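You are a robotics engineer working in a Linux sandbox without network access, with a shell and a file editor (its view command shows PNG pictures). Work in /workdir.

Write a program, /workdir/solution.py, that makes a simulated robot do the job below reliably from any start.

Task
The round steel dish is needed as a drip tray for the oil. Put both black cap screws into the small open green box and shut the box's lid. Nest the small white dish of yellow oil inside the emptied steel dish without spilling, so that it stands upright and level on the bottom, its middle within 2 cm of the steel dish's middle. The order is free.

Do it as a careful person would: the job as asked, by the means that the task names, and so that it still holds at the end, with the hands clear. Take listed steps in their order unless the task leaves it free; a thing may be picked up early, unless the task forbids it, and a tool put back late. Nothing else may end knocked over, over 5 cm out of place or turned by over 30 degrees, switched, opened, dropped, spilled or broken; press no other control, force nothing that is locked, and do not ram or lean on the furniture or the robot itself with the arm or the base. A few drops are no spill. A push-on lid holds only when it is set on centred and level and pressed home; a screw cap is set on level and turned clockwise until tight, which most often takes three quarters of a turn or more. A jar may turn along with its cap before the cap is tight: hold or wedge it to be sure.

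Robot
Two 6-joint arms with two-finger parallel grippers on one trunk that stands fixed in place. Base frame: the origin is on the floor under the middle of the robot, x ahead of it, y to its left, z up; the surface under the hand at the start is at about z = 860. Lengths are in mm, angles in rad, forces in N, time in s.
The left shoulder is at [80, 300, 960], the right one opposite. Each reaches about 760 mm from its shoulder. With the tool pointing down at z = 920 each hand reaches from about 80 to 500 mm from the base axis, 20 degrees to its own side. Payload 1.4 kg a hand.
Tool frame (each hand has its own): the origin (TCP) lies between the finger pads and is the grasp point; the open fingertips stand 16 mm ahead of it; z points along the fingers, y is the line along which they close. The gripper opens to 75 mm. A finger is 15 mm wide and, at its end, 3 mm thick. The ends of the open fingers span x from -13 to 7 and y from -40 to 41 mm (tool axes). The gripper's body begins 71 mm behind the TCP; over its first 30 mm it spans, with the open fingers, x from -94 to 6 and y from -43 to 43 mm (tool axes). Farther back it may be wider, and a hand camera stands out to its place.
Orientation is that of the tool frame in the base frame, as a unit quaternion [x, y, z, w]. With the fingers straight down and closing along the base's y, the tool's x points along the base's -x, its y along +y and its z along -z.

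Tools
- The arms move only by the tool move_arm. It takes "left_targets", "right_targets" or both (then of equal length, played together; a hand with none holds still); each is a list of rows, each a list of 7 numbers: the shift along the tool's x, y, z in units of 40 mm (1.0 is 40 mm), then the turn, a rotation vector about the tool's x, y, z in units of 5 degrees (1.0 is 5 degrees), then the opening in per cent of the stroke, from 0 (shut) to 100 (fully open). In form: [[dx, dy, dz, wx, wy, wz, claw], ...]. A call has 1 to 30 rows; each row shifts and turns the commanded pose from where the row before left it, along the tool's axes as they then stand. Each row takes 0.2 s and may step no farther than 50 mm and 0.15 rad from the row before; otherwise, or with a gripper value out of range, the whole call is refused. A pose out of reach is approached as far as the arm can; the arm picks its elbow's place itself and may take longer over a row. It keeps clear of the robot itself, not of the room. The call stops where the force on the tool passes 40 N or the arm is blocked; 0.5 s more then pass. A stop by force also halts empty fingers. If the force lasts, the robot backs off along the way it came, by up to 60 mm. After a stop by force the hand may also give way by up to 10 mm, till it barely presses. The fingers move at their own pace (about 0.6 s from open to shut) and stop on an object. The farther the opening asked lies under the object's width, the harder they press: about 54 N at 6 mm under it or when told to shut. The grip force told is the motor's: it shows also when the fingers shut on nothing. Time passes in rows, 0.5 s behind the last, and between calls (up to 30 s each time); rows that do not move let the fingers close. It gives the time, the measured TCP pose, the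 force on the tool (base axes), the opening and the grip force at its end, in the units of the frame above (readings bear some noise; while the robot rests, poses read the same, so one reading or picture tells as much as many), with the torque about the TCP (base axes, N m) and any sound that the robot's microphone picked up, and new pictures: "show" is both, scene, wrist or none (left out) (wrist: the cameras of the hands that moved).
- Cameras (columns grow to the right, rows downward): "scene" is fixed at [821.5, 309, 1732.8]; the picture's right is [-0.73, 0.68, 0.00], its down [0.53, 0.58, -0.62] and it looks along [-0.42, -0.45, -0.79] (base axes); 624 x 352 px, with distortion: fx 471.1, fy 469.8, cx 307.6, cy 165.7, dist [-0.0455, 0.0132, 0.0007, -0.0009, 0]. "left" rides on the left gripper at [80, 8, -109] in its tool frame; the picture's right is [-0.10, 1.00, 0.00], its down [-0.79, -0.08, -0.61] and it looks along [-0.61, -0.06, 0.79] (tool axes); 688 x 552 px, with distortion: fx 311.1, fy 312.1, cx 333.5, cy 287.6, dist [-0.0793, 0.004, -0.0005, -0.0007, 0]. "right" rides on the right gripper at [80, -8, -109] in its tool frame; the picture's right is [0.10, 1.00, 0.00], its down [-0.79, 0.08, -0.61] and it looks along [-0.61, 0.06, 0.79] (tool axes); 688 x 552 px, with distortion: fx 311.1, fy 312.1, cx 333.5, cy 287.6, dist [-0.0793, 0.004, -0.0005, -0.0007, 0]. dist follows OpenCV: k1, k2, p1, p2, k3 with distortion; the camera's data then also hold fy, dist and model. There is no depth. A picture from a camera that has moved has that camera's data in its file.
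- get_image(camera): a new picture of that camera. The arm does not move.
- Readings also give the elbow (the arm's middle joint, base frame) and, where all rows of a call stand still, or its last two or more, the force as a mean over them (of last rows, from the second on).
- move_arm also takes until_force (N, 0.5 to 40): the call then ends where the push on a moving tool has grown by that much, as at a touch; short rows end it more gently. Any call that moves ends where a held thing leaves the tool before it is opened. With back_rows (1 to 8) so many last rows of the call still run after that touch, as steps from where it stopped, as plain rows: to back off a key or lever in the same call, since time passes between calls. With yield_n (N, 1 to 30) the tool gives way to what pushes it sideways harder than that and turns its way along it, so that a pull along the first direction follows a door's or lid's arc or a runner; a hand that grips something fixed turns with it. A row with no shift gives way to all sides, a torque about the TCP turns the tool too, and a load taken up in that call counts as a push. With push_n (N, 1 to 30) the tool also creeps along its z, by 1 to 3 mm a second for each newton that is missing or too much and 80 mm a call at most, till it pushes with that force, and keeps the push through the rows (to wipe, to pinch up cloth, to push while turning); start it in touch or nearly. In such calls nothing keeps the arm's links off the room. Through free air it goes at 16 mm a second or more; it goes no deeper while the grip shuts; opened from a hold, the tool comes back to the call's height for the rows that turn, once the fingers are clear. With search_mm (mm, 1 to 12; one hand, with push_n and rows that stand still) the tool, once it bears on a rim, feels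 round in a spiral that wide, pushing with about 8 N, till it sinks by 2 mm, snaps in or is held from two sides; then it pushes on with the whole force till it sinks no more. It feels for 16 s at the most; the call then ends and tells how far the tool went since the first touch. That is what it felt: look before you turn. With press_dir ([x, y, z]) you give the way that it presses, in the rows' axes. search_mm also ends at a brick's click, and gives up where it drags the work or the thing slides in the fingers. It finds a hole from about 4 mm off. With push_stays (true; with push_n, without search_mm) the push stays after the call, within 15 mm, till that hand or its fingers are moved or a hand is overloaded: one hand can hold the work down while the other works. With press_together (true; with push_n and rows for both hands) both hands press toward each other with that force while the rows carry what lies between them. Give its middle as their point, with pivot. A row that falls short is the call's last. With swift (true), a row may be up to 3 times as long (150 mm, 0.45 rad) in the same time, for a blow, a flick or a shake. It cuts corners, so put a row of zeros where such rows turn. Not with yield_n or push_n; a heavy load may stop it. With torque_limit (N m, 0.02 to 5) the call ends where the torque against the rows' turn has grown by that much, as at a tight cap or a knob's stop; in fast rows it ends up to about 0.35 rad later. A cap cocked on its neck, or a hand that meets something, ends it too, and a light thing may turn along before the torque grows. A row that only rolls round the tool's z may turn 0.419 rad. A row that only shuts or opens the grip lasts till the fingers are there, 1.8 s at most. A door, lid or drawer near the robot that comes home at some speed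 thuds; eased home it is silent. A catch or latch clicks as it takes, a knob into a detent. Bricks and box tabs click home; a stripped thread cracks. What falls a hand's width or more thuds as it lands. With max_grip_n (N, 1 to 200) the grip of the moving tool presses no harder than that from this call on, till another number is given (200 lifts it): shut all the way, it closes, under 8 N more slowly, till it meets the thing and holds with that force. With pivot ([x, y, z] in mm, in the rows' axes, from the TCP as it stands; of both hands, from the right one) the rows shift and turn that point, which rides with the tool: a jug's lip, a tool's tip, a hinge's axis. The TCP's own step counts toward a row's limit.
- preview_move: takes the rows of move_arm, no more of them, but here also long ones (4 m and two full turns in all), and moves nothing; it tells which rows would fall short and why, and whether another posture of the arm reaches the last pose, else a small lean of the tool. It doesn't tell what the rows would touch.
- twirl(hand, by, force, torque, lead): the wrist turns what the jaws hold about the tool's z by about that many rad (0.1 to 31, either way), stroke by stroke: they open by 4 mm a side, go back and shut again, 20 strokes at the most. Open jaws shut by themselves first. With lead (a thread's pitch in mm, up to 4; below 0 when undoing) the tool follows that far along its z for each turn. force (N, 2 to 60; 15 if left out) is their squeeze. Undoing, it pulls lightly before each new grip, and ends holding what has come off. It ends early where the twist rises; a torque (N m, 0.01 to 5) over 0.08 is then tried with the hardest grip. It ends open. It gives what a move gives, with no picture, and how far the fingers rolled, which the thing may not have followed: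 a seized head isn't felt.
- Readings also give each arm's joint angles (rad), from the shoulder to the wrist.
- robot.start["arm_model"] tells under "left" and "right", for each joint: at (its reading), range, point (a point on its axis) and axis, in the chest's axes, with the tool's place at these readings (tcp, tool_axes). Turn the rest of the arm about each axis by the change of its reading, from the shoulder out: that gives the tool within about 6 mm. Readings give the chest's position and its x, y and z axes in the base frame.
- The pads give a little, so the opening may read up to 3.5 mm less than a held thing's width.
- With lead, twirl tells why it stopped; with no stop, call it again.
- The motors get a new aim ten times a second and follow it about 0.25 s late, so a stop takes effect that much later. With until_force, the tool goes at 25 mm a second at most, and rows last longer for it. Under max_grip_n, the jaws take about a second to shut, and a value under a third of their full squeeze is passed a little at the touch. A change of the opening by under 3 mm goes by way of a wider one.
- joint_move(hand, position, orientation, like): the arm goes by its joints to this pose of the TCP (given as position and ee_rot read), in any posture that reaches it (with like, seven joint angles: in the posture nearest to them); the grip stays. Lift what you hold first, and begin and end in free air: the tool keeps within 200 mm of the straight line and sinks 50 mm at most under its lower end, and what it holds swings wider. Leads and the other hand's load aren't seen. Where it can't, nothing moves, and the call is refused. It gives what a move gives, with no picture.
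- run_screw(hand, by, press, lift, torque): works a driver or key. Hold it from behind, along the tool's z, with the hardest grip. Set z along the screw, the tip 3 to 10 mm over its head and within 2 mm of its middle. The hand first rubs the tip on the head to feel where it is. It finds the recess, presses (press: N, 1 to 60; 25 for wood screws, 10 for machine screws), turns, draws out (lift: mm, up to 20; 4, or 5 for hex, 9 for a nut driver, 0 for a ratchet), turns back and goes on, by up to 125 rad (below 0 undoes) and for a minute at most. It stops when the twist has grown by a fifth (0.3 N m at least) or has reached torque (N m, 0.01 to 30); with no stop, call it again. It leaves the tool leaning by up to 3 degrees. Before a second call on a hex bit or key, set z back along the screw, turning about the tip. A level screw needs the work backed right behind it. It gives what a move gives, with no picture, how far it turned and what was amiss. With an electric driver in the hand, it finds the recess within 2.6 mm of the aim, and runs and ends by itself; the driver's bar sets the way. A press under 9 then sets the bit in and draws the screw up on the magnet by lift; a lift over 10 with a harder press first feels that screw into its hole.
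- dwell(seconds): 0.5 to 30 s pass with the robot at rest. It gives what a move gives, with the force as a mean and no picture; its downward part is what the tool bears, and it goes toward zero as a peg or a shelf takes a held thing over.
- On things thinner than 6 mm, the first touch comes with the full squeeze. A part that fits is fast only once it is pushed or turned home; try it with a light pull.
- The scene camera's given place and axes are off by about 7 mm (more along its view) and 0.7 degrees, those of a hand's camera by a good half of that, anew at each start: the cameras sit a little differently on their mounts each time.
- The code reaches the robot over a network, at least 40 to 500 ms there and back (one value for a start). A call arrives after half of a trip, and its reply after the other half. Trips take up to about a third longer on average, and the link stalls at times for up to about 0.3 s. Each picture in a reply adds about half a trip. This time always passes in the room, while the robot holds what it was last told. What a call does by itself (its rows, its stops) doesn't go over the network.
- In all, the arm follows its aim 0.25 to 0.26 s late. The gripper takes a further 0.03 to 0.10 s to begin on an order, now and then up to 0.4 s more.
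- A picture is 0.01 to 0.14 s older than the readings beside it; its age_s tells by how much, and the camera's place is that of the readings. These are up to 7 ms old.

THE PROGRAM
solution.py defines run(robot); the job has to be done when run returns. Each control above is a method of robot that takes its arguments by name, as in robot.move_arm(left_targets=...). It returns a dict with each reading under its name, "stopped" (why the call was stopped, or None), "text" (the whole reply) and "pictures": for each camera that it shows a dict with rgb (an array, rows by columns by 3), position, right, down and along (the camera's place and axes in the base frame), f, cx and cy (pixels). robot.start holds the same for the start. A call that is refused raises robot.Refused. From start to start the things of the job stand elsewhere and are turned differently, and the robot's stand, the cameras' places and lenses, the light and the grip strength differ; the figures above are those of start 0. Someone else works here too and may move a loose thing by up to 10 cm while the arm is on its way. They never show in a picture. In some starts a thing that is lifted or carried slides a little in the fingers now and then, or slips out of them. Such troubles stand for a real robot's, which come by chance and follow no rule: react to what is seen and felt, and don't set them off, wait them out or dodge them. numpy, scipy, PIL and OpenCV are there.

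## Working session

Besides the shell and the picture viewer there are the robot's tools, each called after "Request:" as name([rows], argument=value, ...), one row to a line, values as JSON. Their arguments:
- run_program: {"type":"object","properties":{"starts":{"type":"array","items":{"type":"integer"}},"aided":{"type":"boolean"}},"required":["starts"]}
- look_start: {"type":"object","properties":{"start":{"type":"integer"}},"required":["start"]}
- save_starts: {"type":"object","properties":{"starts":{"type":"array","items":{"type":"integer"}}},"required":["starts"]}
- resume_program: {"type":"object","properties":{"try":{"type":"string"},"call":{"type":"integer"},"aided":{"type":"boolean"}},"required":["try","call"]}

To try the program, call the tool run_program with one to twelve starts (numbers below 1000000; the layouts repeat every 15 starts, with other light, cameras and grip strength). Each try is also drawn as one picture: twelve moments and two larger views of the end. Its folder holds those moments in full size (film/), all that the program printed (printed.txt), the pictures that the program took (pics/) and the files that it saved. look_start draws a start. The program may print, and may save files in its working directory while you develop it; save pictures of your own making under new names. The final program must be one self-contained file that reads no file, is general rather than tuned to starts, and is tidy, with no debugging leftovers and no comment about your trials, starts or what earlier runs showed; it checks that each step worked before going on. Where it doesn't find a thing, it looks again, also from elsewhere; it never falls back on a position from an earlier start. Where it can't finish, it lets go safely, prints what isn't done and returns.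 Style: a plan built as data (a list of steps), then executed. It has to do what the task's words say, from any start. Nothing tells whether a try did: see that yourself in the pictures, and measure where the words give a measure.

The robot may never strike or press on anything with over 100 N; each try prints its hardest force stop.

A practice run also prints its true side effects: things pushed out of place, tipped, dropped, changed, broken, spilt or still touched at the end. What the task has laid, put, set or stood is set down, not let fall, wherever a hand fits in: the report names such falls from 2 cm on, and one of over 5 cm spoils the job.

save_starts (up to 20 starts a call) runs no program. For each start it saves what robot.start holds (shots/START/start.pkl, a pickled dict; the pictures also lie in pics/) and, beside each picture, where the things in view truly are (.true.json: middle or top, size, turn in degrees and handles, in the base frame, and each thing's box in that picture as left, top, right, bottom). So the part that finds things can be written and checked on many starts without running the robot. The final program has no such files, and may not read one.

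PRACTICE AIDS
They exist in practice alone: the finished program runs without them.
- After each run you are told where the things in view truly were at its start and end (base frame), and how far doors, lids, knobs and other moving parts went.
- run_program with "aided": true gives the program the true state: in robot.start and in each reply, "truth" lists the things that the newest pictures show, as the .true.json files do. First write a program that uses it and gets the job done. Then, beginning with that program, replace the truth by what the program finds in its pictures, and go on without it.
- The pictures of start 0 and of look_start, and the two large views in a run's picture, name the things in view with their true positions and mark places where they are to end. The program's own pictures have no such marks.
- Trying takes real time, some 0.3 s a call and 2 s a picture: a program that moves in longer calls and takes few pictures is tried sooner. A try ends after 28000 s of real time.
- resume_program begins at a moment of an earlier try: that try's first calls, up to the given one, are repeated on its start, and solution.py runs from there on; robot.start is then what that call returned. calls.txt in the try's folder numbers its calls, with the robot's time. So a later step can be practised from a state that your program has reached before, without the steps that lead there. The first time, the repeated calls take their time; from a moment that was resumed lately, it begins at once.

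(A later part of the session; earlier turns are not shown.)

View /workdir/pics/a.png

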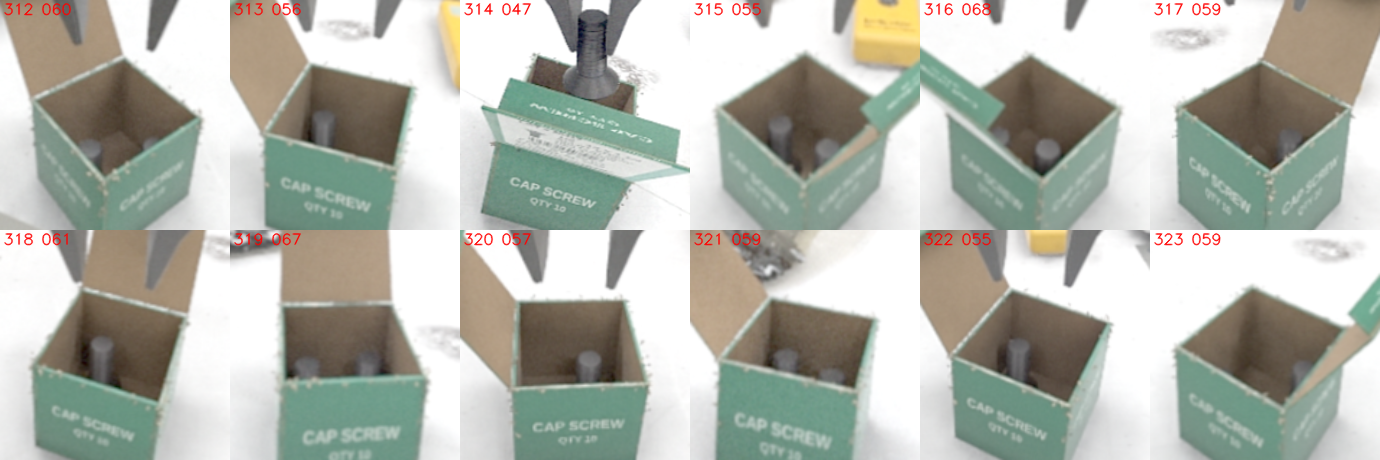

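View /workdir/pics/b.png

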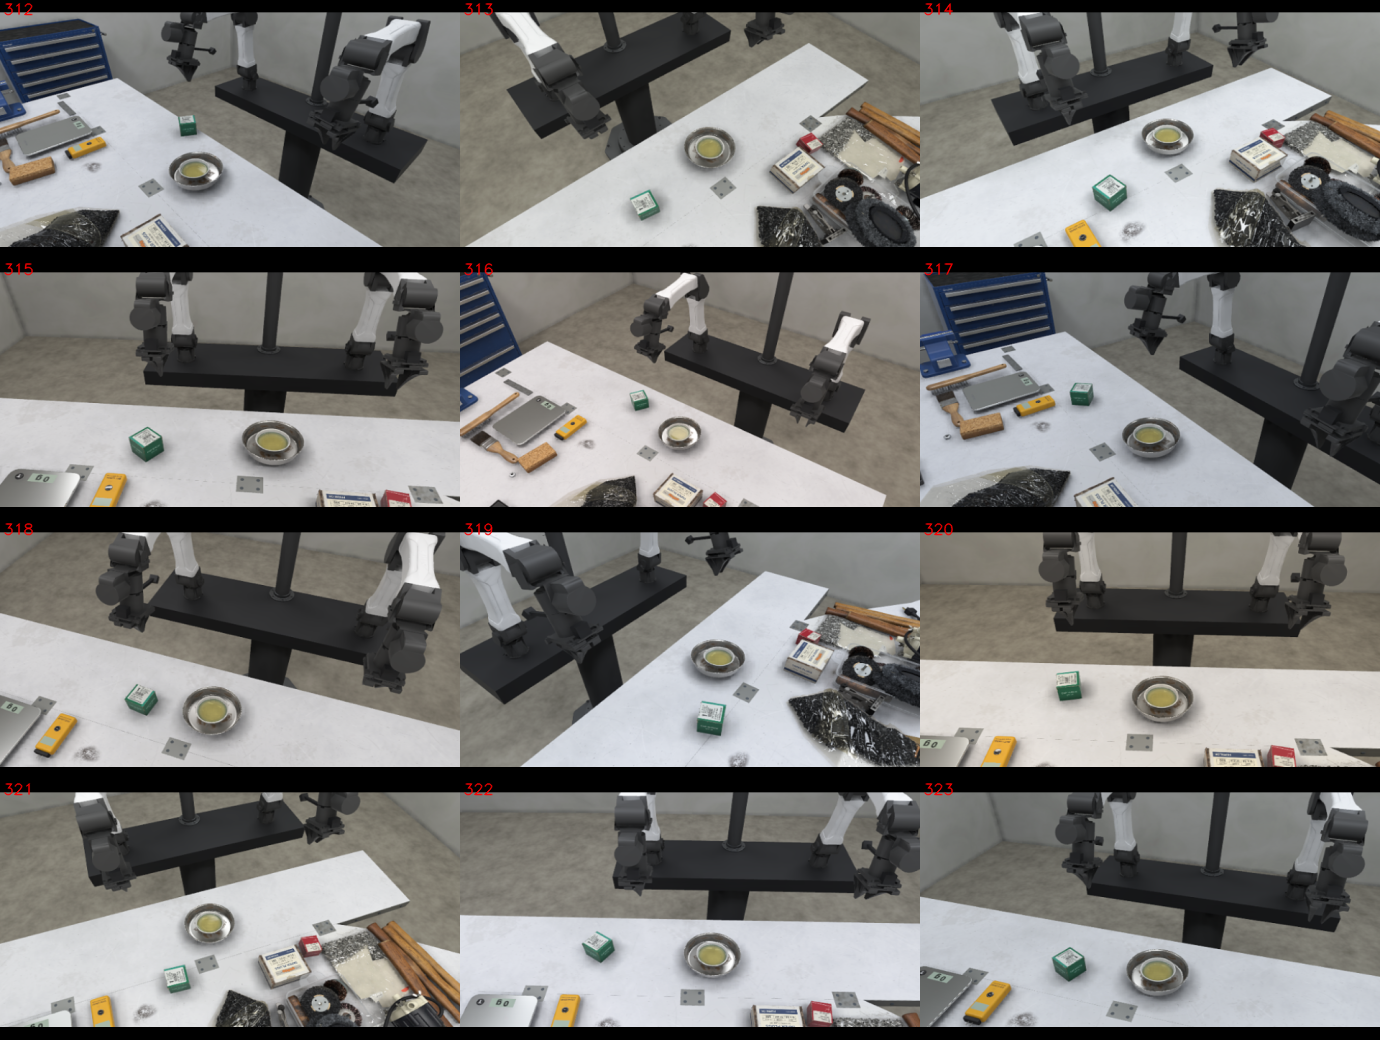

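Request:
run_program(starts=[324,325,326])

```text
start 324: the program ran to its end; ended at 194 s after 85 calls; force stops 0; side effects: none; picture: runs/040_start324/film.png
truly, at the start (base frame, mm): cap screw middle [580.0, -75.0, 890.0], turned -90.0 degrees; cap screw box top [713.0, -343.0, 862.0], turned -89.0 degrees; cap screw middle [580.0, -125.0, 890.0], turned -90.0 degrees; cap screw box lid middle [670.0, -343.0, 941.0], turned to 120.0 degrees (shut 0.0, open 150.0); dish of linseed oil middle [610.0, 62.0, 875.0], turned 6.0 degrees; parts dish top [580.0, -100.0, 874.0], turned -90.0 degrees; steel parts dish middle [580.0, -100.0, 881.0], turned -90.0 degrees; cap screw box middle [713.0, -343.0, 887.0], turned -89.0 degrees; lock washer box lid middle [753.0, 149.0, 903.0], turned to -0.0 degrees (shut 0.0, open 150.0); button middle [756.0, -450.0, 884.0], slid to -0.0 (shut 0.0, open 2.0); lock washer box middle [755.0, 149.0, 881.0], turned -100.0 degrees; wood moisture meter middle [775.0, -450.0, 872.0], turned -90.0 degrees
truly, at the end (base frame, mm): cap screw box top [712.0, -345.0, 862.0], turned -101.0 degrees; cap screw box lid middle [714.0, -345.0, 915.0], turned to -0.0 degrees (shut 0.0, open 150.0); dish of linseed oil middle [584.0, -101.0, 889.0], turned 12.0 degrees; parts dish top [580.0, -100.0, 874.0], turned -90.0 degrees; steel parts dish middle [580.0, -100.0, 881.0], turned -90.0 degrees; cap screw box middle [712.0, -345.0, 887.0], turned -101.0 degrees; lock washer box lid middle [753.0, 149.0, 903.0], turned to -0.0 degrees (shut 0.0, open 150.0); button middle [756.0, -450.0, 884.0], slid to -0.0 (shut 0.0, open 2.0); lock washer box middle [755.0, 149.0, 881.0], turned -100.0 degrees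; wood moisture meter middle [775.0, -450.0, 872.0], turned -90.0 degrees
truly, parts that move: cap screw box lid turns from 0 (shut) to 150 (open) degrees: 120 at the start, -0 to 131.1 on the way, -0 at the end; lock washer box lid turns from 0 (shut) to 150 (open) degrees: -0 at the start, -0 to -0 on the way, -0 at the end; button slides from 0 (shut) to 2 (open) mm: -0 at the start, -0 to -0 on the way, -0 at the end; taper plug box lid turns from 0 (shut) to 150 (open) degrees: -0 at the start, -0 to -0 on the way, -0 at the end; clamp arm turns from 0 (shut) to 90 (open) degrees: -0 at the start, -0 to -0 on the way, -0 at the end; clamp lever turns from 0 (shut) to 40 (open) degrees: -0 at the start, -0 to -0 on the way, -0 at the end; parts scale tare button slides from 0 (shut) to 2 (open) mm: -0 at the start, -0 to -0 on the way, -0 at the end
All steps are done.

start 325: the program ran to its end; ended at 207 s after 94 calls; force stops 0; side effects: none; picture: runs/040_start325/film.png
truly, at the start (base frame, mm): cap screw middle [580.0, -25.0, 890.0], turned -90.0 degrees; cap screw box top [565.0, -344.0, 862.0], turned 52.0 degrees; cap screw middle [580.0, -75.0, 890.0], turned -90.0 degrees; cap screw box lid middle [599.0, -371.0, 941.0], turned to 120.0 degrees (shut 0.0, open 150.0); dish of linseed oil middle [493.0, 254.0, 875.0], turned 97.0 degrees; parts dish top [580.0, -50.0, 874.0], turned -90.0 degrees; cap screw box middle [565.0, -344.0, 887.0], turned 52.0 degrees; steel parts dish middle [580.0, -50.0, 881.0], turned -90.0 degrees; lock washer box lid middle [753.0, 199.0, 903.0], turned to -0.0 degrees (shut 0.0, open 150.0); lock washer box middle [755.0, 199.0, 881.0], turned -100.0 degrees; button middle [756.0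, -400.0, 884.0], slid to -0.0 (shut 0.0, open 2.0); wood moisture meter middle [775.0, -400.0, 872.0], turned -90.0 degrees; taper plug box middle [793.0, 94.0, 887.0], turned -91.0 degrees; taper plug box lid middle [795.0, 94.0, 914.0], turned to -0.0 degrees (shut 0.0, open 150.0)
truly, at the end (base frame, mm): cap screw box top [565.0, -344.0, 862.0], turned 52.0 degrees; cap screw box lid middle [563.0, -343.0, 915.0], turned to -0.0 degrees (shut 0.0, open 150.0); dish of linseed oil middle [587.0, -58.0, 889.0], turned 99.0 degrees; parts dish top [580.0, -50.0, 874.0], turned -90.0 degrees; cap screw box middle [565.0, -344.0, 887.0], turned 52.0 degrees; steel parts dish middle [580.0, -50.0, 881.0], turned -90.0 degrees; lock washer box lid middle [753.0, 199.0, 903.0], turned to -0.0 degrees (shut 0.0, open 150.0); button middle [756.0, -400.0, 884.0], slid to -0.0 (shut 0.0, open 2.0); lock washer box middle [755.0, 199.0, 881.0], turned -100.0 degrees; wood moisture meter middle [775.0, -400.0, 872.0], turned -90.0 degrees
truly, parts that move: cap screw box lid turns from 0 (shut) to 150 (open) degrees: 120 at the start, -0 to 120 on the way, -0 at the end; lock washer box lid turns from 0 (shut) to 150 (open) degrees: -0 at the start, -0 to -0 on the way, -0 at the end; button slides from 0 (shut) to 2 (open) mm: -0 at the start, -0 to -0 on the way, -0 at the end; taper plug box lid turns from 0 (shut) to 150 (open) degrees: -0 at the start, -0 to -0 on the way, -0 at the end; clamp arm turns from 0 (shut) to 90 (open) degrees: -0 at the start, -0 to -0 on the way, -0 at the end; clamp lever turns from 0 (shut) to 40 (open) degrees: -0 at the start, -0 to -0 on the way, -0 at the end; parts scale tare button slides from 0 (shut) to 2 (open) mm: -0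 at the start, -0 to -0 on the way, -0 at the end
All steps are done.

start 326: the program ran to its end; ended at 215 s after 86 calls; force stops 0; side effects: none; picture: runs/040_start326/film.png
truly, at the start (base frame, mm): cap screw middle [480.0, -25.0, 890.0], turned -90.0 degrees; cap screw box top [558.0, -242.0, 862.0], turned -163.0 degrees; cap screw middle [480.0, -75.0, 890.0], turned -90.0 degrees; cap screw box lid middle [545.0, -201.0, 941.0], turned to 120.0 degrees (shut 0.0, open 150.0); dish of linseed oil middle [543.0, 207.0, 875.0], turned -57.0 degrees; parts dish top [480.0, -50.0, 874.0], turned -90.0 degrees; cap screw box middle [558.0, -242.0, 887.0], turned -163.0 degrees; steel parts dish middle [480.0, -50.0, 881.0], turned -90.0 degrees; button middle [656.0, -400.0, 884.0], slid to -0.0 (shut 0.0, open 2.0); lock washer box lid middle [653.0, 199.0, 903.0], turned to -0.0 degrees (shut 0.0, open 150.0); lock washer box middle [655.0, 199.0, 881.0], turned -100.0 degrees; wood moisture meter middle [675.0, -400.0, 872.0], turned -90.0 degrees; taper plug box middle [693.0, 94.0, 887.0], turned -91.0 degrees; taper plug box lid middle [695.0, 94.0, 914.0], turned to -0.0 degrees (shut 0.0, open 150.0); parts scale tare button middle [639.0, -615.0, 879.0], slid to -0.0 (shut 0.0, open 2.0); parts scale middle [725.0, -560.0, 869.0], turned -90.0 degrees
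truly, at the end (base frame, mm): cap screw box top [559.0, -242.0, 862.0], turned -163.0 degrees; cap screw box lid middle [559.0, -244.0, 915.0], turned to -0.0 degrees (shut 0.0, open 150.0); dish of linseed oil middle [483.0, -49.0, 889.0], turned -54.0 degrees; parts dish top [480.0, -50.0, 874.0], turned -90.0 degrees; cap screw box middle [559.0, -242.0, 887.0], turned -163.0 degrees; steel parts dish middle [480.0, -50.0, 881.0], turned -90.0 degrees; lock washer box lid middle [653.0, 199.0, 903.0], turned to -0.0 degrees (shut 0.0, open 150.0); button middle [656.0, -400.0, 884.0], slid to -0.0 (shut 0.0, open 2.0); lock washer box middle [655.0, 199.0, 881.0], turned -100.0 degrees; wood moisture meter middle [675.0, -400.0, 872.0], turned -90.0 degrees; taper plug box lid middle [695.0, 94.0, 914.0], turned to -0.0 degrees (shut 0.0, open 150.0); taper plug box middle [693.0, 94.0, 887.0], turned -91.0 degrees; screw bag middle [801.0, 317.0, 871.0], turned -90.0 degrees; parts scale tare button middle [639.0, -615.0, 879.0], slid to -0.0 (shut 0.0, open 2.0); rusty cup brush middle [804.0, 198.0, 898.0], turned 160.0 degrees; parts scale middle [725.0, -560.0, 869.0], turned -90.0 degrees
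truly, parts that move: cap screw box lid turns from 0 (shut) to 150 (open) degrees: 120 at the start, -0 to 120 on the way, -0 at the end; button slides from 0 (shut) to 2 (open) mm: -0 at the start, -0 to -0 on the way, -0 at the end; lock washer box lid turns from 0 (shut) to 150 (open) degrees: -0 at the start, -0 to -0 on the way, -0 at the end; taper plug box lid turns from 0 (shut) to 150 (open) degrees: -0 at the start, -0 to -0 on the way, -0 at the end; parts scale tare button slides from 0 (shut) to 2 (open) mm: -0 at the start, -0 to -0 on the way, -0 at the end; clamp arm turns from 0 (shut) to 90 (open) degrees: -0 at the start, -0 to -0 on the way, -0 at the end; clamp lever turns from 0 (shut) to 40 (open) degrees: -0 at the start, -0 to -0 on the way, -0 at the end
All steps are done.
```

```bash
cd /workdir && cmp solution.py final_v4.py && cmp solution.py runs/040_start326/solution.py && python - <<'P'
import cv2,glob,numpy as np
rows=[]
for s in (324,325,326):
    f=sorted(glob.glob(f'runs/040_start{s}/film/*.png'))
    rows.append(np.hstack([cv2.resize(cv2.imread(f[i]),(460,260),interpolation=cv2.INTER_AREA) for i in (6,9,11)]))
cv2.imwrite('pics/a.png',np.vstack(rows))
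P
grep -nE "open\(|pickle|truth|imwrite|/workdir" solution.py; grep -nE "^\s*#" solution.py | cut -c1-140
```

```text
15:# Shapes, in mm. Heights are over the bench; circles are given as radius and height.
26:# Cross-sections of a finger: tool z, least and greatest tool x, thickness.
28:# The finger's flared edge runs out into a heel: tool x, tool z, thickness.
32:# The arm's links, and how far, in rad, each joint's command leads it before it follows.
78:# ---------------------------------------------------------------- shapes
79:# A shape turns a thing's numbers into convex parts, (corner points, paint), from the back to the front.
168:# ---------------------------------------------------------------- pictures
408:# ---------------------------------------------------------------- finding the things
409:# Each finder gives the best fit of its thing, near a place if that is given, or None.
438:        # A flat view tells the distance poorly, so the dish is tried at several leans and sizes.
518:# ---------------------------------------------------------------- the hands
519:# A pose is a position and a matrix whose columns are the tool's axes.
744:# ---------------------------------------------------------------- keeping clear
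745:# An obstacle is a list of posts: x, y, top and radius.
802:# ---------------------------------------------------------------- choosing how to touch the things
803:# A course is a list of poses; in the first of them the hand hovers and takes its last look.
941:# ---------------------------------------------------------------- the job
952:    # ---- getting about
985:    # ---- looking
1081:    # ---- the steps
1217:        # Fingers that reach too deep shut on the wall's knee and stay wide; the bowl would swing out of that grip.
1287:    # ---- after a miss
1317:# Each step: what it brings about, how, and which earlier step it needs.
```

View /workdir/pics/a.png

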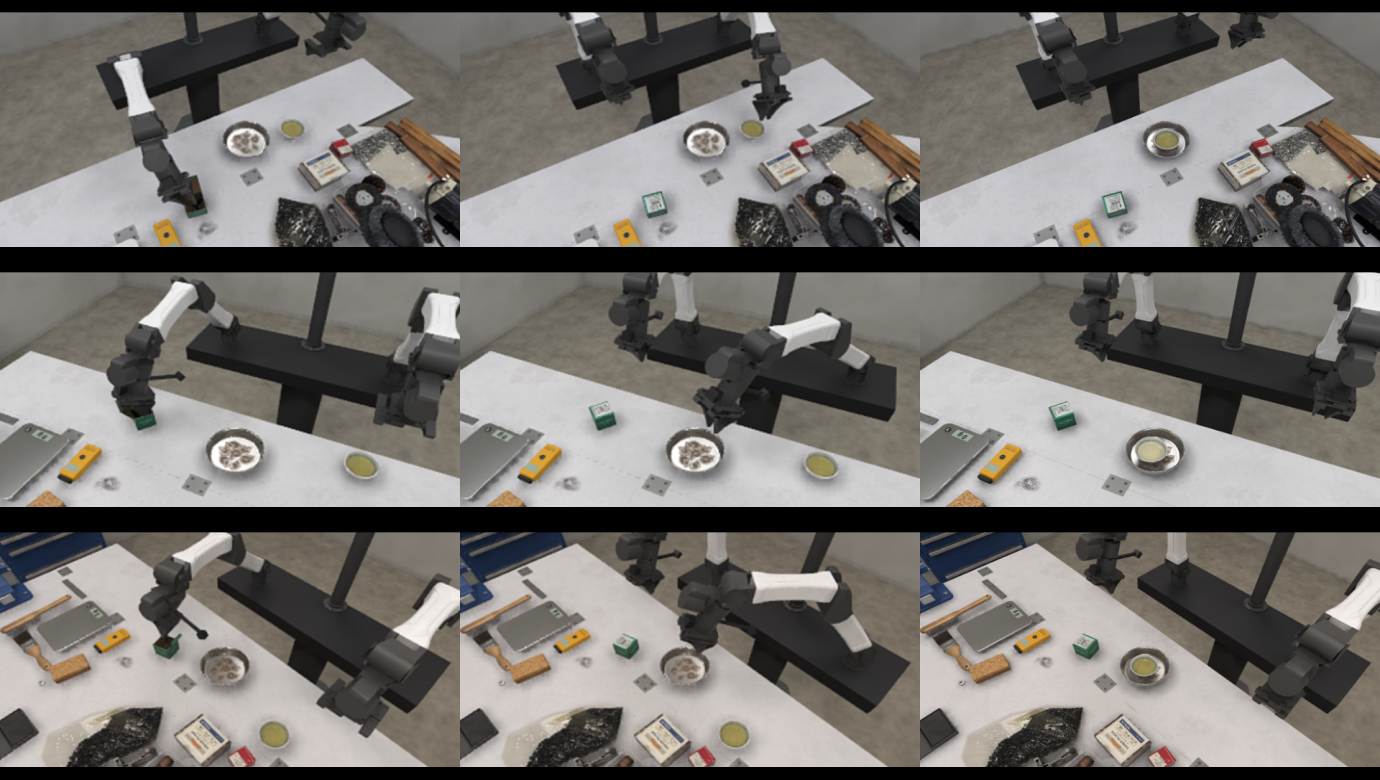

